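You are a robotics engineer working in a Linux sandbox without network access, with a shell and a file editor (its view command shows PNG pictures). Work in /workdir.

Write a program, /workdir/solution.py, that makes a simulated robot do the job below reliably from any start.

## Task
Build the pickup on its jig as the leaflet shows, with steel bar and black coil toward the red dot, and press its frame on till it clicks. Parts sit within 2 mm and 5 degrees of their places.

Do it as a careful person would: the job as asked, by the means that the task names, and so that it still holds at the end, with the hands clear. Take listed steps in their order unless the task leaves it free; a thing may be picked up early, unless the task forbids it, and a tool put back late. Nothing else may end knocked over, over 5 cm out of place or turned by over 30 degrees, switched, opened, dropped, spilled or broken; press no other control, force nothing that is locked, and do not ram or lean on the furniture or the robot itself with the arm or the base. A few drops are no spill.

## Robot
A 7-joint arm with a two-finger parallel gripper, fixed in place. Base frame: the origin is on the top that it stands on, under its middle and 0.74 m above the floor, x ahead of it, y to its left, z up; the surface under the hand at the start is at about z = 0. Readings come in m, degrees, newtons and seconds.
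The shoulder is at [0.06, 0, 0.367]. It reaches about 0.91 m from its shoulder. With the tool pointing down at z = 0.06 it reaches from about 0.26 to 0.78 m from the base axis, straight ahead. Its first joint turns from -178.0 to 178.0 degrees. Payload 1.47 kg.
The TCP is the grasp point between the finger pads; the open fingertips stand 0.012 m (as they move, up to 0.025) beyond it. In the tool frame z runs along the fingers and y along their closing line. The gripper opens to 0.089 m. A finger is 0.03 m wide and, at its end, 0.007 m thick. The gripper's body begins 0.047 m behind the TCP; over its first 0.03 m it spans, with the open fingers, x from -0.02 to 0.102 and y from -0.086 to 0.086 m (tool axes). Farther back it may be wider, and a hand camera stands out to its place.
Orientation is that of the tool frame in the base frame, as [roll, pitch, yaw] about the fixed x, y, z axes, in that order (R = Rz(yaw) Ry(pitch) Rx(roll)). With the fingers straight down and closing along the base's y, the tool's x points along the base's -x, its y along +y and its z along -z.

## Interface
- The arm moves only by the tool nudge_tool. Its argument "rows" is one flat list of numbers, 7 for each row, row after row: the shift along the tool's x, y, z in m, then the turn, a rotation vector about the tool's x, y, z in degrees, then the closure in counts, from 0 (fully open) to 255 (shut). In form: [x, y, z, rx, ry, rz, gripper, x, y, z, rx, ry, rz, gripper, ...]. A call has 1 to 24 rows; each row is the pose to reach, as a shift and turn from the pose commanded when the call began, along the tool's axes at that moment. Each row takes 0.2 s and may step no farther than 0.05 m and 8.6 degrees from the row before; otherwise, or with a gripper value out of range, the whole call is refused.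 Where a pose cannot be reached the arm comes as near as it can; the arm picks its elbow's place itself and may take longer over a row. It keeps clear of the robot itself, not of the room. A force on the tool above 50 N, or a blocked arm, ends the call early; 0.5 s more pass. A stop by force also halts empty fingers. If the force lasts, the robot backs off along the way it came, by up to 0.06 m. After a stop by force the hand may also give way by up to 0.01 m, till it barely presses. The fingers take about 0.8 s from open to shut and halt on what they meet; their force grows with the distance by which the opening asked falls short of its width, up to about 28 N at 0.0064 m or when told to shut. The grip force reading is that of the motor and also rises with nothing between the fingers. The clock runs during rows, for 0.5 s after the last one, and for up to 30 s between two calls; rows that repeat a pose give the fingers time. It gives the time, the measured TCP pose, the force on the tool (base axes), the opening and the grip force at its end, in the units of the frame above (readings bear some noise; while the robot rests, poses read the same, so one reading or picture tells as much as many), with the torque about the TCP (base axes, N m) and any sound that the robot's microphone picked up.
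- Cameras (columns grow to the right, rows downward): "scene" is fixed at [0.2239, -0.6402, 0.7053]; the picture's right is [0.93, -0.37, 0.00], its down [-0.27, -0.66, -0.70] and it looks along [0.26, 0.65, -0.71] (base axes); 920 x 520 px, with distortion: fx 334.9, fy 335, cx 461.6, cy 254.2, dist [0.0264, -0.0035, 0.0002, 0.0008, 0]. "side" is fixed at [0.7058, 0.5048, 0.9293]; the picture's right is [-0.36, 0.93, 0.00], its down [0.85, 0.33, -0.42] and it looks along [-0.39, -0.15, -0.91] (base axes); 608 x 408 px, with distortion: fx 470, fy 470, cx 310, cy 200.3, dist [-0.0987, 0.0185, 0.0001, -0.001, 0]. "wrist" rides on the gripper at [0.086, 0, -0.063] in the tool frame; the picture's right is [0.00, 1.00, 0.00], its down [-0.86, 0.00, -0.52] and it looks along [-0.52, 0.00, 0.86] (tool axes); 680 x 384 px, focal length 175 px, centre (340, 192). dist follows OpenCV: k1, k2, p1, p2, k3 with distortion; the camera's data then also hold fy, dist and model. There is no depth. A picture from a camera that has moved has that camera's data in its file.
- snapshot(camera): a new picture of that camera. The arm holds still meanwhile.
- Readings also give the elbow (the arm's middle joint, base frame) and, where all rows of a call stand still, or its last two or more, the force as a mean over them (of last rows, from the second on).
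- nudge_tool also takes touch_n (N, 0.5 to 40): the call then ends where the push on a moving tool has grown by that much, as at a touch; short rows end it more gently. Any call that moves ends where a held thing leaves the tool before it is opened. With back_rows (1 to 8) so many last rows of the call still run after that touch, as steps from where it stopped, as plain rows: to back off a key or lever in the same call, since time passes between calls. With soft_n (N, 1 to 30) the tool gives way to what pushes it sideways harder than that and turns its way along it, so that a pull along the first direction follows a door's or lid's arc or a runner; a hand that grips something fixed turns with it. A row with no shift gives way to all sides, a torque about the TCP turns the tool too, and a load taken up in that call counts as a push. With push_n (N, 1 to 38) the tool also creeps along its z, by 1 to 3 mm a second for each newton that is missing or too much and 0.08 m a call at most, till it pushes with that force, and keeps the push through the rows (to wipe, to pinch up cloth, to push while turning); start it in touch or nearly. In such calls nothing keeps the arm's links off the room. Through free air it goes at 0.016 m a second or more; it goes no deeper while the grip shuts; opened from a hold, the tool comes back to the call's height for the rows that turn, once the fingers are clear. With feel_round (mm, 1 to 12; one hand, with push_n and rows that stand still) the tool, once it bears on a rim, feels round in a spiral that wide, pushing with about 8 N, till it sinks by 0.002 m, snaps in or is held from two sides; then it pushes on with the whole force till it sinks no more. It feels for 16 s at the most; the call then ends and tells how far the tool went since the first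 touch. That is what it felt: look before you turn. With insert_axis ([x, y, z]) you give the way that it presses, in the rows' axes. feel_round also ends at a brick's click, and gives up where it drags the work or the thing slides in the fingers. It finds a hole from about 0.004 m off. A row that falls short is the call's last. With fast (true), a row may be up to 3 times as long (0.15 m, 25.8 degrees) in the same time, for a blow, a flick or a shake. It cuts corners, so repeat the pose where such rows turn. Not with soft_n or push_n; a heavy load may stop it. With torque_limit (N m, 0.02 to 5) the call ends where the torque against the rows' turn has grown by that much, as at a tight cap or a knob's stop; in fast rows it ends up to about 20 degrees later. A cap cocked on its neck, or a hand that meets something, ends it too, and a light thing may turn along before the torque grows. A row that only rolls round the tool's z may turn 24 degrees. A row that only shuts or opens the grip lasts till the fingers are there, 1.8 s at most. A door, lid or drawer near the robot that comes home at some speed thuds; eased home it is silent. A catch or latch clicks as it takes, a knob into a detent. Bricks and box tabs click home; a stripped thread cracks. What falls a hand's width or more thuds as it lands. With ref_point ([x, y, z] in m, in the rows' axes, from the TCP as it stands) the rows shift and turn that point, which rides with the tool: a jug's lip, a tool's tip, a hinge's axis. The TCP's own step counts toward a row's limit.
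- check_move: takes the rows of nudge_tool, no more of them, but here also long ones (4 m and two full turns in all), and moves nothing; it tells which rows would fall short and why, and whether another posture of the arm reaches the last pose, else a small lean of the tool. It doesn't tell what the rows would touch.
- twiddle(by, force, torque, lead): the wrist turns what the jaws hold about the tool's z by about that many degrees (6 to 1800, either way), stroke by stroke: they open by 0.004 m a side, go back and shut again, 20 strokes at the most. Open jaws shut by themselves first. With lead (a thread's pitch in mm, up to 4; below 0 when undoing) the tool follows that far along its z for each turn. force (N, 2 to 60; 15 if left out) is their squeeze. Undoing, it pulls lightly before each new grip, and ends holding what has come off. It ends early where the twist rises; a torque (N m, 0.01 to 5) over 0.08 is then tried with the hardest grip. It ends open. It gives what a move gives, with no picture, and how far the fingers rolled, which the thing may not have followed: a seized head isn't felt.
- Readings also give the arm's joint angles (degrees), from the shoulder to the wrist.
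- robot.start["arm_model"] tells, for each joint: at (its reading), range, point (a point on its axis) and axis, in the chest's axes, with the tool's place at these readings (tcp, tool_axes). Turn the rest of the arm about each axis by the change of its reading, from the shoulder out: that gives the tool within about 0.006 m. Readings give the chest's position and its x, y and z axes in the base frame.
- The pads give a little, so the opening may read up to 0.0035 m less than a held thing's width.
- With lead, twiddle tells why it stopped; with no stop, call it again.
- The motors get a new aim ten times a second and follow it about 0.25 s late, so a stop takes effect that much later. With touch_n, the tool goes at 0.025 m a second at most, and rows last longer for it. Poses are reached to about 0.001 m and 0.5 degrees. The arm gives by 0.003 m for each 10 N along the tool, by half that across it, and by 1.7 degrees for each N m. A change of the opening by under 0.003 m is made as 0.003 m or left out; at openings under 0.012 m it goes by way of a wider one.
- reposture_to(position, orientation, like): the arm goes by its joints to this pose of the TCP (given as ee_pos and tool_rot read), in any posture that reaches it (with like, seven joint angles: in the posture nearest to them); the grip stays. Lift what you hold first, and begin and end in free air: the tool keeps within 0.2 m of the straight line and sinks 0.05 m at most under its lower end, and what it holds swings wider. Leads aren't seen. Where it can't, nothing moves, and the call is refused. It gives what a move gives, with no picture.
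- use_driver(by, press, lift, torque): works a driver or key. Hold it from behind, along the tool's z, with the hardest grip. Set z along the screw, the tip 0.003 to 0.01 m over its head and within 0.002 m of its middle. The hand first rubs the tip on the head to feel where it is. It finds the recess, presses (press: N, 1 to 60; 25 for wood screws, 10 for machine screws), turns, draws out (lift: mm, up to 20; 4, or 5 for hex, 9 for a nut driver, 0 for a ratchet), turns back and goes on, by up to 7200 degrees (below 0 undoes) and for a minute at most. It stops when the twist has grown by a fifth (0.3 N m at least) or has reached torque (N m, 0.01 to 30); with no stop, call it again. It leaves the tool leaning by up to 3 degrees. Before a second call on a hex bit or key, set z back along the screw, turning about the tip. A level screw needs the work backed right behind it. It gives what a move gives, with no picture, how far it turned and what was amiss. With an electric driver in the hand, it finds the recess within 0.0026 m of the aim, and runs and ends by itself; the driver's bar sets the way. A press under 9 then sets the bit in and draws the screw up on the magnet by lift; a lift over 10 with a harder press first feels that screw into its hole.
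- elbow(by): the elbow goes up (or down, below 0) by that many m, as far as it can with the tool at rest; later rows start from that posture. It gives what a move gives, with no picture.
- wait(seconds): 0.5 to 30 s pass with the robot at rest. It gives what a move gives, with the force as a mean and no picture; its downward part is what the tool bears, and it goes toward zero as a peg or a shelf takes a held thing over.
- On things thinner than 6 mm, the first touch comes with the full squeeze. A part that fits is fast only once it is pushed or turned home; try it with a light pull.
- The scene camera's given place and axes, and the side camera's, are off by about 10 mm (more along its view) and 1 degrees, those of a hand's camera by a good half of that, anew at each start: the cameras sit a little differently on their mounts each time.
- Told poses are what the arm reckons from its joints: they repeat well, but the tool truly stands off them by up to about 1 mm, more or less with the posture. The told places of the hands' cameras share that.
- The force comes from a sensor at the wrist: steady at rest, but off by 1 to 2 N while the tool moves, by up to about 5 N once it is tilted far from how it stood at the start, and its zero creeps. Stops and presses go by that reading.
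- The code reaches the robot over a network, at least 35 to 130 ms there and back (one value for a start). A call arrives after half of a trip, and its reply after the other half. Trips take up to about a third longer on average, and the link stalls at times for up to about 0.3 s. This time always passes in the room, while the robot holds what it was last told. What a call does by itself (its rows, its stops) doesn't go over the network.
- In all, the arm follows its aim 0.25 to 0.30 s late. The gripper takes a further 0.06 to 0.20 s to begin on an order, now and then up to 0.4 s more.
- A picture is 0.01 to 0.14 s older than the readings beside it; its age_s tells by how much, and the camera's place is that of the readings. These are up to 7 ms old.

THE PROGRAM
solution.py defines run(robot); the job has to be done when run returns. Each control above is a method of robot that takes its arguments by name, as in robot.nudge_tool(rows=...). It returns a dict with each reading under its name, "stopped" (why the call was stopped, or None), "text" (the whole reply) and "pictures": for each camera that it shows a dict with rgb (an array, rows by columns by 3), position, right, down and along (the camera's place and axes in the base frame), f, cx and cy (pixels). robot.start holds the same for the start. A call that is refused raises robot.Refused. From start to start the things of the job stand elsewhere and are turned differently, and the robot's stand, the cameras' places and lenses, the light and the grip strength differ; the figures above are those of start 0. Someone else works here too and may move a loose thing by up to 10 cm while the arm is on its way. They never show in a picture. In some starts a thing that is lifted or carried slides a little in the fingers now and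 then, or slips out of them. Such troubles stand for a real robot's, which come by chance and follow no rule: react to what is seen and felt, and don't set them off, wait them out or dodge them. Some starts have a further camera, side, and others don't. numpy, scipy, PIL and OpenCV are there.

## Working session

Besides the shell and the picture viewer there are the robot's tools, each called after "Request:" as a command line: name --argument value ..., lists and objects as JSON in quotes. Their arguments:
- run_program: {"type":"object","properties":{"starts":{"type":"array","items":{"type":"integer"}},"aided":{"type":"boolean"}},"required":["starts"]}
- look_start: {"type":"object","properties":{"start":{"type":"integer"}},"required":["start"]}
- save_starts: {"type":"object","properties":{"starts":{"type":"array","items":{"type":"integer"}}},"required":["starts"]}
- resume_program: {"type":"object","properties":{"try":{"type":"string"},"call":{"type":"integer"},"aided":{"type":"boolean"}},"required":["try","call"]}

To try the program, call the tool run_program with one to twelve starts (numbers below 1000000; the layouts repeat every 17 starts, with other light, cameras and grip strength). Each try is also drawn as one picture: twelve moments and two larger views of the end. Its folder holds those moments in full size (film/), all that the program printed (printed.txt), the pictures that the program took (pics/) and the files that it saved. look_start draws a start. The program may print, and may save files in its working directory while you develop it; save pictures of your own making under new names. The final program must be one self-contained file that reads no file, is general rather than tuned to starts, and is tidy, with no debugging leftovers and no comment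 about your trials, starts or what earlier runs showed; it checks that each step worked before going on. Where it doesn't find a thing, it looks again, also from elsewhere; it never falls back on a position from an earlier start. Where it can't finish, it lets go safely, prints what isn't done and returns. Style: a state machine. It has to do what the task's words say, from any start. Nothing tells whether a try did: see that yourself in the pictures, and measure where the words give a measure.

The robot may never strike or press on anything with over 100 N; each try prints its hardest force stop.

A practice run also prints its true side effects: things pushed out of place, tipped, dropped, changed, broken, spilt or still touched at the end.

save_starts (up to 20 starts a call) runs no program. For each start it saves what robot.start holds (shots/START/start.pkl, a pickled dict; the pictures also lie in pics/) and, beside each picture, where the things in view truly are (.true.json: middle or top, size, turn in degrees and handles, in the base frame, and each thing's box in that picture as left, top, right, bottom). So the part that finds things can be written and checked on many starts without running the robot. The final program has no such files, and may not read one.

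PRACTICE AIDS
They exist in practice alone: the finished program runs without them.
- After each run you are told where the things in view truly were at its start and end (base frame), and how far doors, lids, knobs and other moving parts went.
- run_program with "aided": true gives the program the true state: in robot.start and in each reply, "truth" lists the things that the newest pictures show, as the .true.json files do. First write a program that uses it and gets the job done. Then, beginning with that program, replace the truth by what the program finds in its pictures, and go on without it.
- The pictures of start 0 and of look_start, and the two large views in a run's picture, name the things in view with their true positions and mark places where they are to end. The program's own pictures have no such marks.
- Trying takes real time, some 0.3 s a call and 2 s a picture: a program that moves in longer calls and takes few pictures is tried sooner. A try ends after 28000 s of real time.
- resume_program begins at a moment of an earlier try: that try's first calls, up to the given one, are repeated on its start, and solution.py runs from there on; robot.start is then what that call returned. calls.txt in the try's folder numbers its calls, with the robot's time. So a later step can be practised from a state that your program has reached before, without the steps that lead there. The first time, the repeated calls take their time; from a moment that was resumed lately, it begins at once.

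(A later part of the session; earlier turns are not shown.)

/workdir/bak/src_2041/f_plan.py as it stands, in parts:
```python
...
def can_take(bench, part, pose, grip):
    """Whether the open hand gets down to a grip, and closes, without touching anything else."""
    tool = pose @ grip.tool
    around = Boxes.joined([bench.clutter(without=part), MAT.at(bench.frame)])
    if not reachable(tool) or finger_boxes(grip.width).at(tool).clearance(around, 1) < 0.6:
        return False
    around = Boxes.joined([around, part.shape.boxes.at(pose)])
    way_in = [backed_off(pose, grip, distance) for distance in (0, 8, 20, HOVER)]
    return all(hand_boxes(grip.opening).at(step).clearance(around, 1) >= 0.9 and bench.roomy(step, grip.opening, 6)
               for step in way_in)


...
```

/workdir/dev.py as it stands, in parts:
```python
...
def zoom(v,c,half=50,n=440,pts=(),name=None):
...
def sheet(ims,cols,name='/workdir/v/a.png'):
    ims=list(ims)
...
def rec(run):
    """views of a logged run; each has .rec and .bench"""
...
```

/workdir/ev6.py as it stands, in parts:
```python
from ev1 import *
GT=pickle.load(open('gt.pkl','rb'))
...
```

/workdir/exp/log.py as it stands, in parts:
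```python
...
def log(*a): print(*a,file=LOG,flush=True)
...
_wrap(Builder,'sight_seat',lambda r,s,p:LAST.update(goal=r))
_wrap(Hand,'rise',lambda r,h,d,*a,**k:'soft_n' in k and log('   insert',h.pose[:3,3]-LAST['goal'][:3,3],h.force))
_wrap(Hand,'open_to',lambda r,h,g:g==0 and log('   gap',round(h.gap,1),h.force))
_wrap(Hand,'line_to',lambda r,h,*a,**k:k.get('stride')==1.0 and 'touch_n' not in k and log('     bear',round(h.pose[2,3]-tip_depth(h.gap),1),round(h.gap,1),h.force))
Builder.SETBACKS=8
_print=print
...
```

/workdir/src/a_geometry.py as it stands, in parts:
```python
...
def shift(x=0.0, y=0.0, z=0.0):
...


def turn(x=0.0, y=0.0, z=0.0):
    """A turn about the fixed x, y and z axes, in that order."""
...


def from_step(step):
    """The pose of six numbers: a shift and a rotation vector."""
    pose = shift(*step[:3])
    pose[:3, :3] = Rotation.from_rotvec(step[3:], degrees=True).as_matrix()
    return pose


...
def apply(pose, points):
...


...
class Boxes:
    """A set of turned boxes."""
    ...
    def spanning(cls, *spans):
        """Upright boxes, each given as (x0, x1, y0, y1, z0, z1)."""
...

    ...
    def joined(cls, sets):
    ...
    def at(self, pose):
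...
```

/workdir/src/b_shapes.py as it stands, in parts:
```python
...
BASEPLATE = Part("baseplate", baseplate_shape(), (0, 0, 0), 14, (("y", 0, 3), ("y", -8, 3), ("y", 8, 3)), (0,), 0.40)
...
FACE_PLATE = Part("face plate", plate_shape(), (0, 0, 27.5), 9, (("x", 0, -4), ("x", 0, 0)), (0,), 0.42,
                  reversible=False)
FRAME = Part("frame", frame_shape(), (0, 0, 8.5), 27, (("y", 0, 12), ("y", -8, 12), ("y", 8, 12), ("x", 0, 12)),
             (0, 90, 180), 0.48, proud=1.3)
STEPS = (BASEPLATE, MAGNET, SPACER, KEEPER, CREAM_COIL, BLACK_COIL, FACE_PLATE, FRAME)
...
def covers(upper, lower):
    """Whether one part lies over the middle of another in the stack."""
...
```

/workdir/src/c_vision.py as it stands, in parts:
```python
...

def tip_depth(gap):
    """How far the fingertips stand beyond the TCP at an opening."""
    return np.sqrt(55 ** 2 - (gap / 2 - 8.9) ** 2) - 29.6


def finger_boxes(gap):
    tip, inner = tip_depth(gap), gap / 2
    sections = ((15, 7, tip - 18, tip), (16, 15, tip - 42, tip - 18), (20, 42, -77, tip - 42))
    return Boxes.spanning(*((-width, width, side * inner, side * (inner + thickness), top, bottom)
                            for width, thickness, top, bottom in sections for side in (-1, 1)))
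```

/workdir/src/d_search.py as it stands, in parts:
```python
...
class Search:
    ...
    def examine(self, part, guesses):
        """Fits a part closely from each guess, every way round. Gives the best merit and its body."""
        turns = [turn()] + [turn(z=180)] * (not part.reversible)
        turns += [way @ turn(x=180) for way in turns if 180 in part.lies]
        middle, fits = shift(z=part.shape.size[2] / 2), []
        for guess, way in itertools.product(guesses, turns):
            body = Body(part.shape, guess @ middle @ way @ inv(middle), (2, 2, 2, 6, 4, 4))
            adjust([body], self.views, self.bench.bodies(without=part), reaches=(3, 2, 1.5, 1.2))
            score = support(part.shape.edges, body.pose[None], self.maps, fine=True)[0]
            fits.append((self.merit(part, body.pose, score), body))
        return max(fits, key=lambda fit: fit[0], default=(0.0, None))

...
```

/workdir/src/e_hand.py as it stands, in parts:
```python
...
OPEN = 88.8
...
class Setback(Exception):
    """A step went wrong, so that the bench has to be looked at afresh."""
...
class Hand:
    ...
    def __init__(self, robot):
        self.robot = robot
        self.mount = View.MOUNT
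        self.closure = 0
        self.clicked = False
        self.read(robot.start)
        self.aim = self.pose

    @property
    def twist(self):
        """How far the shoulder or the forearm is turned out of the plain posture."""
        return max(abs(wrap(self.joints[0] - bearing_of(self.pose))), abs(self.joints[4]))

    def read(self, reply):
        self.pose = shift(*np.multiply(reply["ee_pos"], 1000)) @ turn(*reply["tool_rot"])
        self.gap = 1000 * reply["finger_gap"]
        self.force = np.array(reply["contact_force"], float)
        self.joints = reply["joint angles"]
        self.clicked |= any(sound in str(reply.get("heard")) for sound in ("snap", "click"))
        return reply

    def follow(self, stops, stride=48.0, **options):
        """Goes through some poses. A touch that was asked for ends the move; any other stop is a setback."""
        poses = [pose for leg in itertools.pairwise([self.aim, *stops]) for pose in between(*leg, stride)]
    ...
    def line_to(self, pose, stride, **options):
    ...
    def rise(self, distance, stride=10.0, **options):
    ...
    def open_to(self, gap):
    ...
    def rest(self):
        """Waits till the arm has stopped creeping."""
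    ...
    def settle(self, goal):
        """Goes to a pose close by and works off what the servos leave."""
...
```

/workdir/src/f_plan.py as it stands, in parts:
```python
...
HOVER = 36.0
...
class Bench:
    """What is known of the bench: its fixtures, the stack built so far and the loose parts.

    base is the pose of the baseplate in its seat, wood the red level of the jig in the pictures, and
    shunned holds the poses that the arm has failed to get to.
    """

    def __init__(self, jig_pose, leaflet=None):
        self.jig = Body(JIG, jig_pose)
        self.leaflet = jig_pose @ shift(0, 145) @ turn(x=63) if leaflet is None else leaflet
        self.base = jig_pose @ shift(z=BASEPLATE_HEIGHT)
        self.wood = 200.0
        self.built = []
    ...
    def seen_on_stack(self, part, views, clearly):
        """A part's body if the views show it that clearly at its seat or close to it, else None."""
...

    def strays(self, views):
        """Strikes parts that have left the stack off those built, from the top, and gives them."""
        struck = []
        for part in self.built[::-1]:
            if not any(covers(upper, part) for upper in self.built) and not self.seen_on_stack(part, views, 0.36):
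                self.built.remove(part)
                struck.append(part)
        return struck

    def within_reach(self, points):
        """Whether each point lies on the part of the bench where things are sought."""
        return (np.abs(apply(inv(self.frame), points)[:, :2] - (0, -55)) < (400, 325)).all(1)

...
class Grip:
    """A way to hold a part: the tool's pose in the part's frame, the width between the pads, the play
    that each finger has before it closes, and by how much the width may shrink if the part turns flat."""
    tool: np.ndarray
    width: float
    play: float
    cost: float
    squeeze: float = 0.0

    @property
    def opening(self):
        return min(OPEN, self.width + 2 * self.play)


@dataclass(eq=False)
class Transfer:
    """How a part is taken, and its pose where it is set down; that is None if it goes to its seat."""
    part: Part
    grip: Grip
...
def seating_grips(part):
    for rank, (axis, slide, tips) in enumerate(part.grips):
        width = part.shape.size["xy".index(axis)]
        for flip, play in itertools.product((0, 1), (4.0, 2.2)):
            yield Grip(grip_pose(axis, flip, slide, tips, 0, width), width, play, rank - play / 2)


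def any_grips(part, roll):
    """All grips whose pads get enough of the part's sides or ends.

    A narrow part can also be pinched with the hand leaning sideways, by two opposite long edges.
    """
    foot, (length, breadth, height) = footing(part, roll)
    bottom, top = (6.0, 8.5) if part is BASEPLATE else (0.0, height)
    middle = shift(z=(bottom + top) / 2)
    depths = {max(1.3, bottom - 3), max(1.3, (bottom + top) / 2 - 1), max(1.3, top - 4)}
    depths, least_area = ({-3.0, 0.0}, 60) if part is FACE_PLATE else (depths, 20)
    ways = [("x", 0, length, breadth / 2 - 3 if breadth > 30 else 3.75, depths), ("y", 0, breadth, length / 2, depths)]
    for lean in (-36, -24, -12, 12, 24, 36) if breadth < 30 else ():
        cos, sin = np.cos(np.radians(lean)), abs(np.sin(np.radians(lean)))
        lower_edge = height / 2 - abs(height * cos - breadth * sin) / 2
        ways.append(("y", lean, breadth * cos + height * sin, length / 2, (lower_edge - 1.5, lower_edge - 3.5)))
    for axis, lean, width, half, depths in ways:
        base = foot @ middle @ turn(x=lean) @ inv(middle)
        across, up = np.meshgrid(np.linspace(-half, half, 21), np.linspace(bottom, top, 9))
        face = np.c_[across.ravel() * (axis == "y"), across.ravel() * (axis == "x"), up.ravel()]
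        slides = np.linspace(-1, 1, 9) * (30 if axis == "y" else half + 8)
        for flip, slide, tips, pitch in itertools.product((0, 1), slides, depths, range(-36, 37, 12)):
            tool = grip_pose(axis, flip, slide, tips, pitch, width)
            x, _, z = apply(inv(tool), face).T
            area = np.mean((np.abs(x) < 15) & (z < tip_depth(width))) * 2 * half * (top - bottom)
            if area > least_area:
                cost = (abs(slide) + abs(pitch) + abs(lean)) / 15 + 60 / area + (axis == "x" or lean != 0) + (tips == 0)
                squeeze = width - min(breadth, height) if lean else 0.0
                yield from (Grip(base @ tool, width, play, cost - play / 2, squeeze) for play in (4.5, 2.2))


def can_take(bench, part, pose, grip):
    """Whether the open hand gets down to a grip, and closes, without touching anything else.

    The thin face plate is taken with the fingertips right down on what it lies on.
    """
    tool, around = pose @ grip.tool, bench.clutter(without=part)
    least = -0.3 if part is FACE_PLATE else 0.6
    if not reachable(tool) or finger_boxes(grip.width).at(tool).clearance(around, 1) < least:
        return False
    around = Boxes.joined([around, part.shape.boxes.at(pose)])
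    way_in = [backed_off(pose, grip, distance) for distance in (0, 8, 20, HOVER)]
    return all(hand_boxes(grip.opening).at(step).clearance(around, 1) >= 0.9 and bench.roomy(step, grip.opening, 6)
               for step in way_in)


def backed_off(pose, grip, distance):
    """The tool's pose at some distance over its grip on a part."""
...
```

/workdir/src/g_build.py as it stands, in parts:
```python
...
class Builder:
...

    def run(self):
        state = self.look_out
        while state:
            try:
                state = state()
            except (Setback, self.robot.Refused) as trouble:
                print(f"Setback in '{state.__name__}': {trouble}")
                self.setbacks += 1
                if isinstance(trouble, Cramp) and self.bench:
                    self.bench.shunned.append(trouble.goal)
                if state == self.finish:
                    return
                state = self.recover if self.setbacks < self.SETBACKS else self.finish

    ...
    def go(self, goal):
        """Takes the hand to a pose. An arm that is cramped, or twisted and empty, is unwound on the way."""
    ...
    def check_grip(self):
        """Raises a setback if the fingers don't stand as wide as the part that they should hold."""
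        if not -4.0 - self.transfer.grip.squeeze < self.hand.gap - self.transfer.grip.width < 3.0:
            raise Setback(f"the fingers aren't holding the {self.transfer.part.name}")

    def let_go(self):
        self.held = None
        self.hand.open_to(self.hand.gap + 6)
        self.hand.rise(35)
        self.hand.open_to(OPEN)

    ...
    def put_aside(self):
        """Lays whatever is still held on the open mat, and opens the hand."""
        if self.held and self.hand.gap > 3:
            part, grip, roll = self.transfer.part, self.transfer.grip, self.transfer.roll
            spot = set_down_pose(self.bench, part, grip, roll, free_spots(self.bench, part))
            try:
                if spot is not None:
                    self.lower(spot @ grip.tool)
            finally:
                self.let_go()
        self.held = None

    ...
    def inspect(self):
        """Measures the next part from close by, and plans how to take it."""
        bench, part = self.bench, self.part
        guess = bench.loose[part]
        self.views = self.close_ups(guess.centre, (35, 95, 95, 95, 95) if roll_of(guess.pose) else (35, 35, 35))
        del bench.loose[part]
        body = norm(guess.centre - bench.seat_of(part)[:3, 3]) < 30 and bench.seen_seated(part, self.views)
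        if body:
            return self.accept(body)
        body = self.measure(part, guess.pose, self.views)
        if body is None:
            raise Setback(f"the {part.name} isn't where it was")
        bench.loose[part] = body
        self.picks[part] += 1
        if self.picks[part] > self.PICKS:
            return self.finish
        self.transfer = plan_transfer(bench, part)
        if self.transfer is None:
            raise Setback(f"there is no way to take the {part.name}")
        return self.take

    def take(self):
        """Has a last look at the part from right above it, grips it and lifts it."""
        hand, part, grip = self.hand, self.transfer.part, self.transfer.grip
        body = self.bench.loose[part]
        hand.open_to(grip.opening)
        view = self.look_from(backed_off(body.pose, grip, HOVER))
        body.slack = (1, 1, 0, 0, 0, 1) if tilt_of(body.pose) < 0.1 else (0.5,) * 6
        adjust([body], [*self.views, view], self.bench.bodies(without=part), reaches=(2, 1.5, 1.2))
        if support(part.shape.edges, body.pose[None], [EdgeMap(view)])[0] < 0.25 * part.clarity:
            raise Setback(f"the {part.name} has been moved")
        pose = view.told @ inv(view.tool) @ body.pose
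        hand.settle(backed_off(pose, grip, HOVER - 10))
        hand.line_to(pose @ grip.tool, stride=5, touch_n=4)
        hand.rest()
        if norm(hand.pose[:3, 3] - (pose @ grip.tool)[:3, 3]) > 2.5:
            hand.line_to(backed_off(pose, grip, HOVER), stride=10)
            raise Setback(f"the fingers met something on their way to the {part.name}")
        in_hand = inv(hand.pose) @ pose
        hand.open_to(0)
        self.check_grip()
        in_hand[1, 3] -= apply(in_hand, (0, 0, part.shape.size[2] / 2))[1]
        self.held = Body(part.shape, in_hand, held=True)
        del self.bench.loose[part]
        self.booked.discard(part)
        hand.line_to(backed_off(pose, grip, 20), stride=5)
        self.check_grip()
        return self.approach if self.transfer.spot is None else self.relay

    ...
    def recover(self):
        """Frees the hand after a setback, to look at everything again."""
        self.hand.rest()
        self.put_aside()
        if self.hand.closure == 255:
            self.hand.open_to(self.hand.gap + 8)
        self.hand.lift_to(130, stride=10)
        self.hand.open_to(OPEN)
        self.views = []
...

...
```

```bash
cd /workdir && export OMP_NUM_THREADS=1 && python3 - <<'E'
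def sub(f,a,b,n=1):
    s=open(f).read(); assert s.count(a)==1,(f,a,s.count(a))
    open(f,'w').write(s.replace(a,b))
H='src/e_hand.py'; P='src/f_plan.py'; G='src/g_build.py'; D='src/d_search.py'; C='src/c_vision.py'
sub(C,'''def finger_boxes(gap):
    tip, inner = tip_depth(gap), gap / 2
    sections = ((15, 7, tip - 18, tip), (16, 15, tip - 42, tip - 18), (20, 42, -77, tip - 42))
    return Boxes.spanning(*((-width, width, side * inner, side * (inner + thickness), top, bottom)
                            for width, thickness, top, bottom in sections for side in (-1, 1)))
''','''def finger_boxes(gap):
    """Both fingers at an opening: three ever thicker sections and the slope of the back."""
    tip, inner = tip_depth(gap), gap / 2
    sections = ((15, 7, tip - 18, tip), (16, 15, tip - 42, tip - 18), (20, 42, -77, tip - 42))
    steps = Boxes.spanning(*((-width, width, inner, inner + thickness, top, bottom)
                             for width, thickness, top, bottom in sections))
    finger = Boxes.joined([steps, FINGER_BACK.at(shift(0, inner, tip))])
    return Boxes.joined([finger, finger.at(HALF_TURN)])
''')
sub(C,'''def tip_depth(gap):''','''FINGER_BACK = Boxes.spanning((-15, 15, -6, 0, -44, 0)).at(shift(y=6.5) @ turn(x=16))


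def tip_depth(gap):''')
sub('src/a_geometry.py','''def from_step(step):''','''HALF_TURN = turn(z=180)


def from_step(step):''')
for f in (P,D):
    s=open(f).read(); open(f,'w').write(s.replace('turn(z=180)','HALF_TURN'))

s=open(P).read()
i,j=s.index('    def strays(self'),s.index('    def within_reach')
s=s[:i]+'''    def strays(self, views):
        """Strikes parts that have left the stack off those built, and gives them. With the baseplate, all go."""
        before = list(self.built)
        if BASEPLATE not in before or not self.seen_on_stack(BASEPLATE, views, 0.45):
            self.built = []
        for part in self.built[:0:-1]:
            if not any(covers(upper, part) for upper in self.built) and not self.seen_on_stack(part, views, 0.36):
                self.built.remove(part)
        return [part for part in before if part not in self.built]

'''+s[j:]
open(P,'w').write(s)
sub(P,'''        return min(OPEN, self.width + 2 * self.play)
''','''        return min(OPEN, self.width + 2 * self.play)

    @property
    def closing(self):
        """The opening to ask for: enough for the full force, yet fingers that lose a wide part pinch nothing else."""
        return self.width - self.squeeze - 9 if self.width > 30 else 0.0
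''')
sub(P,'''    shunned holds the poses that the arm has failed to get to.''','''    shunned holds the poses that the hand has failed to get to.''')

sub(H,'''    def read(self, reply):
''','''    @property
    def pinches(self):
        """Whether something keeps the fingers from the opening asked."""
        return self.gap > OPEN * (1 - self.closure / 255) + 3

    def read(self, reply):
''')

sub(G,'''    def run(self):
''','''    @property
    def holding(self):
        """Whether the fingers stand as wide as the part that they should hold."""
        grip = self.transfer.grip
        return -4.0 - grip.squeeze < self.hand.gap - grip.width < 3.0

    def run(self):
''')
sub(G,'''        """Raises a setback if the fingers don't stand as wide as the part that they should hold."""
        if not -4.0 - self.transfer.grip.squeeze < self.hand.gap - self.transfer.grip.width < 3.0:
''','''        if not self.holding:
''')
sub(G,"if self.held and self.hand.gap > 3:","if self.held and self.hand.pinches:")
sub(G,"if self.hand.closure == 255:","if self.hand.pinches:")
sub(G,'''        if self.transfer is None:
''','''        if self.transfer is None:
            bench.shunned.clear()
''')
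sub(G,'''        hand.settle(backed_off(pose, grip, HOVER - 10))
        hand.line_to(pose @ grip.tool, stride=5, touch_n=4)
        hand.rest()
        if norm(hand.pose[:3, 3] - (pose @ grip.tool)[:3, 3]) > 2.5:
            hand.line_to(backed_off(pose, grip, HOVER), stride=10)
            raise Setback(f"the fingers met something on their way to the {part.name}")
        in_hand = inv(hand.pose) @ pose
        hand.open_to(0)
''','''        self.reach_for(pose)
        in_hand = inv(hand.pose) @ pose
        hand.open_to(grip.closing)
''')
sub(G,'''    def let_go(self):
''','''    def reach_for(self, pose):
        """Lowers the open fingers around a part at that pose.

        Tips that are to go right down on what it lies on feel for that, and allow for their growth as they close.
        """
        hand, part, grip = self.hand, self.transfer.part, self.transfer.grip
        tool = pose @ grip.tool
        hand.settle(backed_off(pose, grip, HOVER - 10))
        hand.line_to(tool, stride=2.5, touch_n=4)
        hand.rest()
        if norm(hand.pose[:3, 3] - tool[:3, 3]) > 2.5:
            self.bench.shunned.append(tool)
            hand.line_to(backed_off(pose, grip, HOVER), stride=10)
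            raise Setback(f"the fingers met something on their way to the {part.name}")
        if grip.flush:
            hand.rise(-5, stride=1, touch_n=2.5)
            hand.rest()
            hand.rise(tip_depth(grip.width) - tip_depth(grip.opening) - 0.7)

    def let_go(self):
''')
sub(G,'''            self.check_grip()
            if hand.pose[2, 3] - goal[2, 3] < 1.4 + 2 * part.proud:
                if part is FRAME:
''','''            if hand.pose[2, 3] - goal[2, 3] < 1.4 + 2 * part.proud or not self.holding:
                if part is FRAME and self.holding:
''')
sub(P,'''    """A way to hold a part: the tool's pose in the part's frame, the width between the pads, the play
    that each finger has before it closes, and by how much the width may shrink if the part turns flat."""
    tool: np.ndarray
    width: float
    play: float
    cost: float
    squeeze: float = 0.0
''','''    """A way to hold a part.

    tool is the tool's pose in the part's frame, width that between the pads, and play what each finger has
    before it closes. flush tips stand on what the part lies on, and by squeeze the width shrinks if it turns flat.
    """
    tool: np.ndarray
    width: float
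    play: float
    cost: float
    flush: bool
    squeeze: float = 0.0
''')
sub(P,"width, play, rank - play / 2)","width, play, rank - play / 2, tips == 0)")
sub(P,'''                yield from (Grip(base @ tool, width, play, cost - play / 2, squeeze) for play in (4.5, 2.2))
''','''                yield from (Grip(base @ tool, width, play, cost - play / 2, tips == 0, squeeze) for play in (4.5, 2.2))
''')
sub(P,'''    """Whether the open hand gets down to a grip, and closes, without touching anything else.

    The thin face plate is taken with the fingertips right down on what it lies on.
    """''','''    """Whether the open hand gets down to a grip, and closes, without touching anything else."""''')
sub(P,"least = -0.3 if part is FACE_PLATE else 0.6","least = -0.3 if grip.flush else 0.6")
sub('exp/log.py',"lambda r,h,g:g==0 and log('   gap'","lambda r,h,g:LAST['state']=='take' and g==B[0].transfer.grip.closing and log('   gap'")
sub('exp/log.py',"LAST['goal'][:3,3],h.force))","LAST['goal'][:3,3],h.force,round(h.gap,1)))")
sub('exp/log.py',"Builder.SETBACKS=8","Builder.SETBACKS=12")
E
sed -i 's/^from ev1 import \*/from ev1 import *\nimport warnings; warnings.simplefilter("ignore")/' ev6.py
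python3 build.py exp/log.py; awk 'length>120{print FILENAME": "FNR": "length}' src/*.py; time python3 ev6.py; grep -n "tips" src/f_plan.py
```

```text
1856 lines
0 1s cre:m(y4,0)s bla:m(y4,38)s
1 1s bas:m(y4,12)s mag:m(x4,12)s spa:m(y4,0)s bla:m(y4,0)s fra:m(x4,12)s
2 1s ste:m(y4,0)s bla:m(y4,0)s fra:m(y4,0)s
3 1s cre:m(y4,0)s bla:m(y4,0)s
4 1s ste:r(x4,0)s cre:m(y4,38)s
5 1s bas:m(y4,12)s mag:m(y4,0)s ste:r(x2,0)s
6 1s bas:m(y4,0)s mag:m(y4,0)s spa:m(y4,0)s cre:m(y4,0)s bla:m(y4,0)s
7 1s mag:m(x4,0)s spa:m(y4,0)s cre:m(y4,0)s bla:m(y4,0)s
8 1s spa:m(y4,0)s cre:m(y4,0)s bla:m(y4,0)s
9 1s bas:m(x4,12)s cre:m(y4,0)s
10 1s bas:m(x4,0)s mag:m(y4,27)s spa:m(y4,0)s ste:m(y4,0)s cre:m(y4,0)s
11 1s cre:m(y4,0)s bla:m(y4,0)s
12 1s ste:m(y4,12)s cre:m(y4,0)s bla:m(y4,0)s fra:m(y4,12)s
13 1s ste:m(y4,0)s bla:r(x4,0)s fra:m(y4,0)s
14 1s spa:m(y4,38)s cre:m(y4,0)s bla:r(x4,0)s
15 2s mag:m(y4,0)r(x4,0)s cre:m(y4,12)s bla:m(y4,0)s fra:m(y4,0)s
16 1s bas:m(x4,0)s cre:m(y4,0)s
116:    before it closes. flush tips stand on what the part lies on, and by squeeze the width shrinks if it turns flat.
148:def grip_pose(axis, flip, slide, tips, pitch, width):
150:    slid along the other one and their lowest corner at the height of tips."""
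154:    return (shift(*sideways, tips) @ downward((0, 0, 0), heading) @ shift(corner) @ turn(y=pitch)
159:    for rank, (axis, slide, tips) in enumerate(part.grips):
162:            yield Grip(grip_pose(axis, flip, slide, tips, 0, width), width, play, rank - play / 2, tips == 0)
185:        for flip, slide, tips, pitch in itertools.product((0, 1), slides, depths, range(-36, 37, 12)):
186:            tool = grip_pose(axis, flip, slide, tips, pitch, width)
190:                cost = (abs(slide) + abs(pitch) + abs(lean)) / 15 + 60 / area + (axis == "x" or lean != 0) + (tips == 0)
192:                yield from (Grip(base @ tool, width, play, cost - play / 2, tips == 0, squeeze) for play in (4.5, 2.2))
256:    """A transfer that takes a fallen part by its ends and rolls it past the point where it tips onto the next face."""
real	0m9.861s
user	0m16.249s
sys	0m0.145s
```

Request:
run_program --starts '[78,79,80,81,82,83,84,86,88,89,91,92]'

```text
start 78: the program ran to its end; ended at 990 s after 766 calls; force stops 0; side effects: none; picture: runs/035_start78/film.png
truly, at the start (base frame, m): brass baseplate middle [0.254, 0.359, 0.018], turned 119.0 degrees; bar magnet middle [0.582, 0.526, 0.006], turned -17.0 degrees; steel keeper bar middle [0.352, 0.392, 0.003], turned -114.0 degrees; maple spacer middle [0.322, 0.602, 0.003], turned 147.0 degrees; black coil middle [0.27, 0.571, 0.007], turned -106.0 degrees; cream coil middle [0.243, 0.484, 0.006], turned -101.0 degrees; walnut face plate middle [0.504, 0.514, 0.018], turned 45.0 degrees; nickel pickup frame middle [0.407, 0.29, 0.012], turned 84.0 degrees; leaflet middle [0.113, 0.649, 0.133], turned 53.0 degrees; copper wire spool middle [-0.187, 0.356, 0.22], turned 45.0 degrees
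truly, at the end (base frame, m): brass baseplate middle [0.32, 0.458, 0.039], turned 45.0 degrees; bar magnet middle [0.32, 0.459, 0.039], turned -136.0 degrees; steel keeper bar middle [0.327, 0.451, 0.039], turned -135.0 degrees; maple spacer middle [0.314, 0.465, 0.038], turned -136.0 degrees; black coil middle [0.327, 0.452, 0.049], turned 45.0 degrees; cream coil middle [0.314, 0.465, 0.047], turned 45.0 degrees; walnut face plate middle [0.32, 0.459, 0.054], turned 45.0 degrees; nickel pickup frame middle [0.32, 0.458, 0.046], turned 45.0 degrees; leaflet middle [0.113, 0.649, 0.133], turned 53.0 degrees
988.2s The pickup is built and its frame has clicked.
views 97 real 688 cpu 29

start 79: the program ran to its end; ended at 749 s after 601 calls; force stops 0; side effects: none; picture: runs/035_start79/film.png
truly, at the start (base frame, m): brass baseplate middle [0.408, -0.11, 0.014], turned 163.0 degrees; bar magnet middle [0.585, -0.106, 0.003], turned 130.0 degrees; steel keeper bar middle [0.32, 0.21, 0.003], turned 161.0 degrees; maple spacer middle [0.705, -0.085, 0.003], turned -138.0 degrees; black coil middle [0.47, 0.137, 0.007], turned 83.0 degrees; cream coil middle [0.272, -0.137, 0.006], turned 63.0 degrees; walnut face plate middle [0.62, -0.043, 0.018], turned 0.0 degrees; nickel pickup frame middle [0.383, 0.129, 0.012], turned -167.0 degrees
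truly, at the end (base frame, m): brass baseplate middle [0.45, 0.048, 0.039], turned -180.0 degrees; bar magnet middle [0.451, 0.048, 0.039], turned -180.0 degrees; steel keeper bar middle [0.451, 0.039, 0.039], turned -180.0 degrees; maple spacer middle [0.451, 0.057, 0.038], turned 0.0 degrees; black coil middle [0.451, 0.038, 0.049], turned 0.0 degrees; cream coil middle [0.451, 0.057, 0.047], turned 0.0 degrees; walnut face plate middle [0.451, 0.048, 0.054], turned 0.0 degrees; nickel pickup frame middle [0.45, 0.048, 0.046], turned -180.0 degrees; leaflet middle [0.484, 0.355, 0.133], turned 2.0 degrees
747.2s The pickup is built and its frame has clicked.
views 81 real 569 cpu 26

start 80: the program ran to its end; ended at 1026 s after 765 calls; force stops 0; side effects: none; picture: runs/035_start80/film.png
truly, at the start (base frame, m): brass baseplate middle [0.404, -0.101, 0.014], turned 61.0 degrees; bar magnet middle [0.444, 0.179, 0.003], turned 71.0 degrees; steel keeper bar middle [0.245, -0.113, 0.003], turned 155.0 degrees; maple spacer middle [0.638, 0.193, 0.003], turned -18.0 degrees; black coil middle [0.62, 0.063, 0.017], turned -173.0 degrees; cream coil middle [0.507, 0.178, 0.006], turned -82.0 degrees; walnut face plate middle [0.57, -0.043, 0.018], turned 0.0 degrees; nickel pickup frame middle [0.239, 0.028, 0.028], turned 13.0 degrees
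truly, at the end (base frame, m): brass baseplate middle [0.4, 0.047, 0.039], turned 0.0 degrees; bar magnet middle [0.4, 0.048, 0.039], turned 180.0 degrees; steel keeper bar middle [0.401, 0.038, 0.039], turned 0.0 degrees; maple spacer middle [0.401, 0.057, 0.038], turned 180.0 degrees; black coil middle [0.401, 0.038, 0.049], turned -1.0 degrees; cream coil middle [0.401, 0.057, 0.047], turned -1.0 degrees; walnut face plate middle [0.401, 0.048, 0.054], turned -1.0 degrees; nickel pickup frame middle [0.4, 0.047, 0.046], turned -1.0 degrees; leaflet middle [0.435, 0.338, 0.133], turned 0.0 degrees
1024.5s The pickup is built and its frame has clicked.
views 95 real 725 cpu 30

start 81: the program ran to its end; ended at 962 s after 754 calls; force stops 0; side effects: none; picture: runs/035_start81/film.png
truly, at the start (base frame, m): brass baseplate middle [0.175, -0.294, 0.014], turned 100.0 degrees; bar magnet middle [0.511, -0.192, 0.003], turned 49.0 degrees; steel keeper bar middle [0.186, -0.128, 0.015], turned 9.0 degrees; maple spacer middle [0.426, -0.442, 0.009], turned 36.0 degrees; black coil middle [0.537, -0.376, 0.009], turned 32.0 degrees; cream coil middle [0.322, -0.348, 0.006], turned 117.0 degrees; walnut face plate middle [0.408, -0.398, 0.018], turned -45.0 degrees; nickel pickup frame middle [0.381, -0.045, 0.015], turned -165.0 degrees; leaflet middle [0.606, -0.044, 0.133], turned -46.0 degrees; copper wire spool middle [0.25, 0.293, 0.22], turned -45.0 degrees
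truly, at the end (base frame, m): brass baseplate middle [0.352, -0.215, 0.039], turned 135.0 degrees; bar magnet middle [0.352, -0.215, 0.039], turned 135.0 degrees; steel keeper bar middle [0.345, -0.221, 0.039], turned -45.0 degrees; maple spacer middle [0.359, -0.208, 0.038], turned 135.0 degrees; black coil middle [0.345, -0.221, 0.049], turned -45.0 degrees; cream coil middle [0.359, -0.208, 0.047], turned -45.0 degrees; walnut face plate middle [0.352, -0.215, 0.054], turned -45.0 degrees; nickel pickup frame middle [0.352, -0.215, 0.046], turned -45.0 degrees; leaflet middle [0.606, -0.044, 0.133], turned -46.0 degrees
961.0s The pickup is built and its frame has clicked.
views 93 real 700 cpu 29

start 82: the program ran to its end; ended at 933 s after 716 calls; force stops 0; side effects: none; picture: runs/035_start82/film.png
truly, at the start (base frame, m): brass baseplate middle [0.452, -0.112, 0.014], turned 102.0 degrees; bar magnet middle [0.485, 0.301, 0.003], turned 143.0 degrees; steel keeper bar middle [0.475, 0.003, 0.003], turned -130.0 degrees; maple spacer middle [0.721, 0.098, 0.01], turned -120.0 degrees; black coil middle [0.62, 0.132, 0.015], turned 77.0 degrees; cream coil middle [0.375, 0.163, 0.016], turned -166.0 degrees; walnut face plate middle [0.67, 0.057, 0.018], turned 0.0 degrees; nickel pickup frame middle [0.548, 0.0, 0.012], turned 129.0 degrees
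truly, at the end (base frame, m): brass baseplate middle [0.5, 0.148, 0.039], turned -180.0 degrees; bar magnet middle [0.501, 0.148, 0.039], turned 179.0 degrees; steel keeper bar middle [0.501, 0.138, 0.039], turned 0.0 degrees; maple spacer middle [0.501, 0.157, 0.038], turned -1.0 degrees; black coil middle [0.5, 0.138, 0.049], turned 0.0 degrees; cream coil middle [0.501, 0.157, 0.047], turned 0.0 degrees; walnut face plate middle [0.5, 0.147, 0.054], turned 0.0 degrees; nickel pickup frame middle [0.5, 0.148, 0.046], turned -180.0 degrees; leaflet middle [0.466, 0.456, 0.133], turned -2.0 degrees
356.8s Setback in 'insert': stopped in row 1: the held thing left the tool; the commanded pose is now the measured one
931.3s The pickup is built and its frame has clicked.
views 101 real 636 cpu 36

start 83: the program ran to its end; ended at 1020 s after 781 calls; force stops 0; side effects: none; picture: runs/035_start83/film.png
truly, at the start (base frame, m): brass baseplate middle [0.455, -0.183, 0.014], turned -63.0 degrees; bar magnet middle [0.549, 0.003, 0.005], turned -65.0 degrees; steel keeper bar middle [0.386, 0.16, 0.003], turned 2.0 degrees; maple spacer middle [0.523, -0.086, 0.003], turned -89.0 degrees; black coil middle [0.682, 0.021, 0.007], turned 96.0 degrees; cream coil middle [0.275, 0.088, 0.022], turned 149.0 degrees; walnut face plate middle [0.62, -0.043, 0.018], turned 0.0 degrees; nickel pickup frame middle [0.53, 0.134, 0.015], turned -157.0 degrees; leaflet middle [0.412, 0.3, 0.133], turned 4.0 degrees
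truly, at the end (base frame, m): brass baseplate middle [0.45, 0.048, 0.039], turned 0.0 degrees; bar magnet middle [0.451, 0.048, 0.039], turned 1.0 degrees; steel keeper bar middle [0.451, 0.038, 0.039], turned -180.0 degrees; maple spacer middle [0.451, 0.057, 0.038], turned 0.0 degrees; black coil middle [0.451, 0.038, 0.049], turned 0.0 degrees; cream coil middle [0.451, 0.057, 0.047], turned 0.0 degrees; walnut face plate middle [0.451, 0.047, 0.054], turned 0.0 degrees; nickel pickup frame middle [0.45, 0.048, 0.046], turned -180.0 degrees; leaflet middle [0.412, 0.3, 0.133], turned 4.0 degrees
1018.3s The pickup is built and its frame has clicked.
views 103 real 666 cpu 33

start 84: the program ran to its end; ended at 816 s after 649 calls; force stops 0; side effects: none; picture: runs/035_start84/film.png
truly, at the start (base frame, m): brass baseplate middle [0.387, 0.192, 0.02], turned 86.0 degrees; bar magnet middle [0.467, 0.048, 0.003], turned 86.0 degrees; steel keeper bar middle [0.553, 0.324, 0.003], turned -82.0 degrees; maple spacer middle [0.604, 0.311, 0.003], turned 70.0 degrees; black coil middle [0.636, 0.055, 0.007], turned 148.0 degrees; cream coil middle [0.657, 0.126, 0.009], turned 124.0 degrees; walnut face plate middle [0.721, 0.107, 0.018], turned 0.0 degrees; nickel pickup frame middle [0.381, 0.027, 0.012], turned 144.0 degrees
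truly, at the end (base frame, m): brass baseplate middle [0.55, 0.198, 0.039], turned -180.0 degrees; bar magnet middle [0.551, 0.198, 0.039], turned 0.0 degrees; steel keeper bar middle [0.551, 0.189, 0.039], turned 0.0 degrees; maple spacer middle [0.551, 0.207, 0.038], turned -180.0 degrees; black coil middle [0.551, 0.189, 0.049], turned 0.0 degrees; cream coil middle [0.551, 0.207, 0.047], turned 0.0 degrees; walnut face plate middle [0.551, 0.198, 0.054], turned 0.0 degrees; nickel pickup frame middle [0.55, 0.198, 0.046], turned -180.0 degrees; leaflet middle [0.507, 0.5, 0.133], turned -3.0 degrees
814.4s The pickup is built and its frame has clicked.
views 87 real 583 cpu 27

start 86: the program ran to its end; ended at 1197 s after 914 calls; force stops 0; side effects: none; picture: runs/035_start86/film.png
truly, at the start (base frame, m): brass baseplate middle [0.262, -0.056, 0.014], turned -145.0 degrees; bar magnet middle [0.254, 0.126, 0.003], turned -100.0 degrees; steel keeper bar middle [0.31, 0.163, 0.003], turned -179.0 degrees; maple spacer middle [0.549, 0.181, 0.018], turned 130.0 degrees; black coil middle [0.59, 0.026, 0.007], turned 109.0 degrees; cream coil middle [0.366, -0.003, 0.006], turned 110.0 degrees; walnut face plate middle [0.52, 0.007, 0.018], turned 0.0 degrees; nickel pickup frame middle [0.191, 0.175, 0.028], turned -55.0 degrees; leaflet middle [0.3, 0.367, 0.133], turned -7.0 degrees
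truly, at the end (base frame, m): brass baseplate middle [0.35, 0.098, 0.039], turned 0.0 degrees; bar magnet middle [0.351, 0.097, 0.039], turned 0.0 degrees; steel keeper bar middle [0.351, 0.088, 0.039], turned 0.0 degrees; maple spacer middle [0.35, 0.107, 0.038], turned 0.0 degrees; black coil middle [0.351, 0.088, 0.049], turned 0.0 degrees; cream coil middle [0.351, 0.107, 0.047], turned 0.0 degrees; walnut face plate middle [0.351, 0.098, 0.054], turned 180.0 degrees; nickel pickup frame middle [0.35, 0.098, 0.046], turned -180.0 degrees; leaflet middle [0.3, 0.367, 0.133], turned -7.0 degrees; copper wire spool middle [-0.05, 0.372, 0.052], turned 0.0 degrees
768.7s Setback in 'approach': stopped in row 7: the held thing left the tool; the commanded pose is now the measured one
964.0s Setback in 'relay': stopped in row 6: the held thing left the tool; the commanded pose is now the measured one
1195.1s The pickup is built and its frame has clicked.
views 131 real 753 cpu 40

start 88: the program ran to its end; ended at 880 s after 698 calls; force stops 0; side effects: none; picture: runs/035_start88/film.png
truly, at the start (base frame, m): brass baseplate middle [0.466, -0.089, 0.014], turned 49.0 degrees; bar magnet middle [0.538, -0.009, 0.003], turned 174.0 degrees; steel keeper bar middle [0.433, 0.223, 0.003], turned 154.0 degrees; maple spacer middle [0.675, -0.044, 0.003], turned -89.0 degrees; black coil middle [0.698, 0.05, 0.007], turned 139.0 degrees; cream coil middle [0.585, 0.243, 0.006], turned -19.0 degrees; walnut face plate middle [0.62, 0.007, 0.018], turned 0.0 degrees; nickel pickup frame middle [0.323, -0.078, 0.012], turned -122.0 degrees
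truly, at the end (base frame, m): brass baseplate middle [0.45, 0.098, 0.039], turned 0.0 degrees; bar magnet middle [0.451, 0.098, 0.039], turned 180.0 degrees; steel keeper bar middle [0.451, 0.089, 0.039], turned 180.0 degrees; maple spacer middle [0.451, 0.107, 0.038], turned -180.0 degrees; black coil middle [0.451, 0.089, 0.049], turned 0.0 degrees; cream coil middle [0.451, 0.107, 0.047], turned 0.0 degrees; walnut face plate middle [0.451, 0.098, 0.054], turned 0.0 degrees; nickel pickup frame middle [0.45, 0.098, 0.046], turned -180.0 degrees; leaflet middle [0.431, 0.4, 0.133], turned -2.0 degrees
878.4s The pickup is built and its frame has clicked.
views 91 real 625 cpu 29

start 89: the program ran to its end; ended at 875 s after 674 calls; force stops 0; side effects: none; picture: runs/035_start89/film.png
truly, at the start (base frame, m): brass baseplate middle [0.431, 0.214, 0.014], turned 159.0 degrees; bar magnet middle [0.333, 0.176, 0.003], turned 164.0 degrees; steel keeper bar middle [0.236, 0.084, 0.01], turned 82.0 degrees; maple spacer middle [0.659, 0.087, 0.003], turned 64.0 degrees; black coil middle [0.334, -0.047, 0.007], turned 114.0 degrees; cream coil middle [0.241, 0.003, 0.018], turned -58.0 degrees; walnut face plate middle [0.57, 0.007, 0.018], turned 0.0 degrees; nickel pickup frame middle [0.462, -0.037, 0.012], turned 109.0 degrees; leaflet middle [0.386, 0.384, 0.133], turned -4.0 degrees; copper wire spool middle [-0.03, 0.384, 0.22], turned 0.0 degrees; copper wire spool middle [0.0, 0.372, 0.052], turned 0.0 degrees
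truly, at the end (base frame, m): brass baseplate middle [0.4, 0.098, 0.039], turned -180.0 degrees; bar magnet middle [0.401, 0.098, 0.039], turned -180.0 degrees; steel keeper bar middle [0.4, 0.088, 0.039], turned -180.0 degrees; maple spacer middle [0.4, 0.107, 0.038], turned -180.0 degrees; black coil middle [0.401, 0.088, 0.049], turned 0.0 degrees; cream coil middle [0.401, 0.107, 0.047], turned 0.0 degrees; walnut face plate middle [0.401, 0.098, 0.054], turned 0.0 degrees; nickel pickup frame middle [0.4, 0.098, 0.046], turned 180.0 degrees; leaflet middle [0.386, 0.384, 0.133], turned -4.0 degrees
276.4s Setback in 'insert': the fingers aren't holding the spacer
278.0s Setback in 'recover': stopped in row 1: the held thing left the tool; the commanded pose is now the measured one
873.5s The pickup is built and its frame has clicked.
views 99 real 598 cpu 35

start 91: the program ran to its end; ended at 1145 s after 825 calls; force stops 0; side effects: none; picture: runs/035_start91/film.png
truly, at the start (base frame, m): brass baseplate middle [0.273, 0.105, 0.02], turned -170.0 degrees; bar magnet middle [0.531, 0.163, 0.014], turned 17.0 degrees; steel keeper bar middle [0.545, 0.237, 0.019], turned 74.0 degrees; maple spacer middle [0.463, 0.278, 0.003], turned -118.0 degrees; black coil middle [0.658, 0.231, 0.007], turned 161.0 degrees; cream coil middle [0.382, 0.289, 0.006], turned 72.0 degrees; walnut face plate middle [0.57, 0.107, 0.018], turned 0.0 degrees; nickel pickup frame middle [0.462, 0.044, 0.012], turned 95.0 degrees
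truly, at the end (base frame, m): brass baseplate middle [0.4, 0.198, 0.039], turned -180.0 degrees; bar magnet middle [0.4, 0.197, 0.039], turned 0.0 degrees; steel keeper bar middle [0.401, 0.188, 0.039], turned -180.0 degrees; maple spacer middle [0.401, 0.207, 0.038], turned -180.0 degrees; black coil middle [0.4, 0.188, 0.049], turned 1.0 degrees; cream coil middle [0.4, 0.207, 0.047], turned 0.0 degrees; walnut face plate middle [0.4, 0.198, 0.054], turned 0.0 degrees; nickel pickup frame middle [0.4, 0.198, 0.046], turned 0.0 degrees; leaflet middle [0.457, 0.455, 0.133], turned 4.0 degrees
396.7s Setback in 'take': the fingers aren't holding the spacer
1142.7s The pickup is built and its frame has clicked.
views 112 real 727 cpu 38

start 92: the program ran to its end; ended at 954 s after 705 calls; force stops 0; side effects: none; picture: runs/035_start92/film.png
truly, at the start (base frame, m): brass baseplate middle [0.362, -0.114, 0.014], turned -172.0 degrees; bar magnet middle [0.607, 0.008, 0.003], turned 89.0 degrees; steel keeper bar middle [0.511, 0.236, 0.003], turned 10.0 degrees; maple spacer middle [0.747, 0.154, 0.003], turned 127.0 degrees; black coil middle [0.609, 0.199, 0.01], turned 92.0 degrees; cream coil middle [0.402, 0.192, 0.009], turned 172.0 degrees; walnut face plate middle [0.67, 0.007, 0.018], turned 0.0 degrees; nickel pickup frame middle [0.5, -0.082, 0.012], turned 155.0 degrees
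truly, at the end (base frame, m): brass baseplate middle [0.5, 0.098, 0.039], turned -180.0 degrees; bar magnet middle [0.501, 0.098, 0.039], turned 180.0 degrees; steel keeper bar middle [0.501, 0.088, 0.039], turned 180.0 degrees; maple spacer middle [0.501, 0.107, 0.038], turned 0.0 degrees; black coil middle [0.501, 0.088, 0.049], turned 0.0 degrees; cream coil middle [0.501, 0.107, 0.047], turned 0.0 degrees; walnut face plate middle [0.501, 0.098, 0.054], turned 0.0 degrees; nickel pickup frame middle [0.5, 0.098, 0.046], turned -180.0 degrees; leaflet middle [0.468, 0.39, 0.133], turned 2.0 degrees
951.7s The pickup is built and its frame has clicked.
views 93 real 645 cpu 29
```

```bash
cd /workdir && export OMP_NUM_THREADS=1 && mkdir -p bak/c7b && cp src/*.py bak/c7b/ && grep -n -A70 "inspect face plate" runs/035_start86/log.txt | cut -c1-200 | head -80; cat > t7.py <<'E'
from dev import *
V=rec('035_start86'); ims=[]
idx=[n for n,v in enumerate(V) if v.bench and v.rec['state'] in('take','insert','check') and len(v.bench.built)>=6]
for n in idx[:11]+[len(V)-1]:
    v=V[n]; b=v.bench; st=v.rec['state']; p=STEPS[min(len(b.built),7)]
    c=b.loose[p].centre if st=='take' and p in b.loose else apply(b.frame,(0,0,55))
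    ims.append(zoom(v,c,55,400))
sheet(ims,4)
E
python3 t7.py
```

```text
144:[723.7s c545 v76] inspect face plate q [ 19   5   8 160  -2  15 109]
145-   examine 0.54 [169.9 -90.4  16.3  -0.1   0.3  -0. ]
146-   plan (True, 68, 4.0, array([ -0. ,   0. ,  15.3, 180. ,   0. ,  90. ]), 'tilt', 0)
147-[739.8s c556 v79] take face plate q [-38  34  35 125 -37  32 -96]
148-   share [88]
149-   gap 67.6 [-0.6  0.1 -0.4]
150-[766.5s c577 v80] approach face plate q [-28  34  25 128 -35  25 -64]
151-   stop stopped in row 7: the held thing left the tool; the commande [350.6  41.5  84.5] [-0.2  0.2 -0.5]
152-!! Setback in 'approach': stopped in row 7: the held thing left the tool; the commanded pose is now the measured one
153-[768.7s c578 v80] recover face plate q [-37   7  38 164 -24  12 -65]
154-[774.2s c582 v80] survey face plate q [-36 -10  48 164  19  23 -96]
155-   unwind [-62 -18  96 158  45  27  74] 
156-   unwound [ -2 -21   1 123   0  78  88] 1.0
157-   presence baseplate 0.84
158-   presence black coil 2.01
159-   presence cream coil 1.62
160-   presence face plate -0.02
161-   found face plate:[30, -92, 1, 0, 1, -176] frame:[-158, 78, 17, 1, 0, -55]
162:[837.5s c634 v92] inspect face plate q [  34   15  -35  130   14   38 -102]
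163-   unwind [ 48  14 -39 156  34  16 -44] 
164-   unwound [  4 -21   0 123   0  79  44] 1.0
165-   examine 0.78 [  29.4  -92.2   -0.3   -0.    -0.1 -176.9]
166-   plan (True, 68, 4.0, array([ -0. ,   0. ,  19.3, 180. ,   0. ,  90. ]), 'tilt', 0)
167-[862.2s c651 v95] take face plate q [  3   7   1 163  -1  10  45]
168-   share [97]
169-   stop stopped in row 6: the force on the tool changed by as much a [380.2   3.6  17.1] [-0.5  0.2 -0.3]
170-   gap 67.6 [-0.3  0.4  2.5]
171-[890.4s c675 v96] approach face plate q [  4  20  -2 157   4   3  85]
172-   presence baseplate 0.66
173-   presence black coil 1.8
174-   presence cream coil 1.26
175-[897.5s c679 v97] insert face plate q [-29   5  33 164 -16  12 -71]
176-   in hand 1.19 [-0.1  0.4  0.7] [0.4 0.3 0.1] base [0.6 0.3 0.6]
177-   stop stopped in row 7: the force on the tool changed by as much a [350.6  98.3  72.1] [-0.9  0.3  2. ]
178-   insert [0.2 0.3 0.5] [-0.9  0.3  2. ] 67.6
179-[910.1s c690 v98] check face plate q [-23   1  41 162  -4  17 -69]
180-   presence face plate 1.17
181-   seated? face plate True [-0.1 -0.3 -0.4  0.1 -0.7  0.3]
182-[913.5s c695 v100] inspect frame q [-29   2  35 163  -4  16 -90]
183-   unwind [  -6    6   44  162   14   28 -155] 
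184-   unwound [  62   -8  -14  109    7   95 -151] 1.0
185-   examine 0.55 [-158.7   79.    16.6   -0.1   -0.3  124.6]
186-   plan (array([ 100., -210.,   -0.,   -0.,    0.,   -0.]), 73, 4.5, array([  0. , -17.1,  22. , 180. ,  12. , -90. ]), 'tilt', 12)
187-[936.6s c712 v103] take frame q [  62    8  -16  158   19   33 -172]
188-   share [92]
189-   gap 73.2 [-0.3 -0.1 -0.4]
190-[962.2s c731 v104] relay frame q [ 56   9  -4 165  14  18   4]
191-   stop stopped in row 6: the held thing left the tool; the commande [265.2 145.6 105. ] [-0.6  0.4 -0.7]
192-!! Setback in 'relay': stopped in row 6: the held thing left the tool; the commanded pose is now the measured one
193-[964.0s c732 v104] recover frame q [ 47  -3 -13 165   2  27  18]
194-[968.5s c736 v104] survey frame q [ 46 -10 -12 165  -1  34  20]
195-   unwind [ 60  -6 -50 161 -12  23 -98] 
196-   unwound [ 14 -21   0 123   0  78 -24] 1.0
197-   presence baseplate 0.9
198-   presence face plate 1.1
199-   presence frame -0.78
200-   found frame:[-90, 92, 21, 89, 1, 143]
201-[1029.2s c789 v116] inspect frame q [ 15  13 -17 130   6  38 -96]
202-   examine 0.39 [-89.   91.9  21.8  90.1  -0.  143.4]
203-   plan (array([ 100. , -210. ,   12.9,   38. ,   -0. ,   45. ]), np.float64(73.0), 4.5, array([  0. ,  17. ,   3.2,  90. , -90. ,   0. ]), 'tilt', 0)
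204-[1060.5s c808 v121] take frame q [ 38   5   6 165  -3  10 -72]
205-   share [79]
206-   gap 72.8 [-0.3  0.3 -0.5]
207-[1079.4s c821 v122] relay frame q [ 39  11   3 166  -3   2  -9]
208-   stop stopped in row 8: the force on the tool changed by as much a [ 441.8 -105.    29.9] [-0.3  0.4  0. ]
209-[1093.6s c828 v122] inspect frame q [ -22   26   19  152 -134   55  170]
210-   unwind [ -22   26   19  152 -134   55  170] 
211-   unwound [-12 -21   0 123   0  78  28] 0.0
212-   examine 0.73 [  97.  -208.1    0.5   -0.     0.  -135. ]
213-   plan (True, 42, 4.0, array([  0. ,   0. ,  36.1, 180. ,   0. ,   0. ]), 'tilt', 0)
214-[1116.2s c845 v125] take frame q [-10  19  -6 141   6  20  58]
215-   share [98]
216-   gap 42.0 [-0.5  0.4 -0.6]
217-[1141.3s c864 v126] approach frame q [-30  24  11 141 -17  16 -48]
218-   presence baseplate 1.1
219-   presence face plate 0.9
220-[1146.1s c868 v127] insert frame q [ -4  -5  29 170  10  14  14]
221-   in hand 1.07 [ 0.3  0.4 -0.2] [ 0.1 -0.   0.1] base [0.5 0.3 0.4]
222-   stop stopped in row 8: the force on the tool changed by as much a [351.5  97.1  86.9] [-0.4  0.3 -1. ]
223-   insert [ 0.3 -0.1 17.4] [-0.4  0.3 -1. ] 42.0
```

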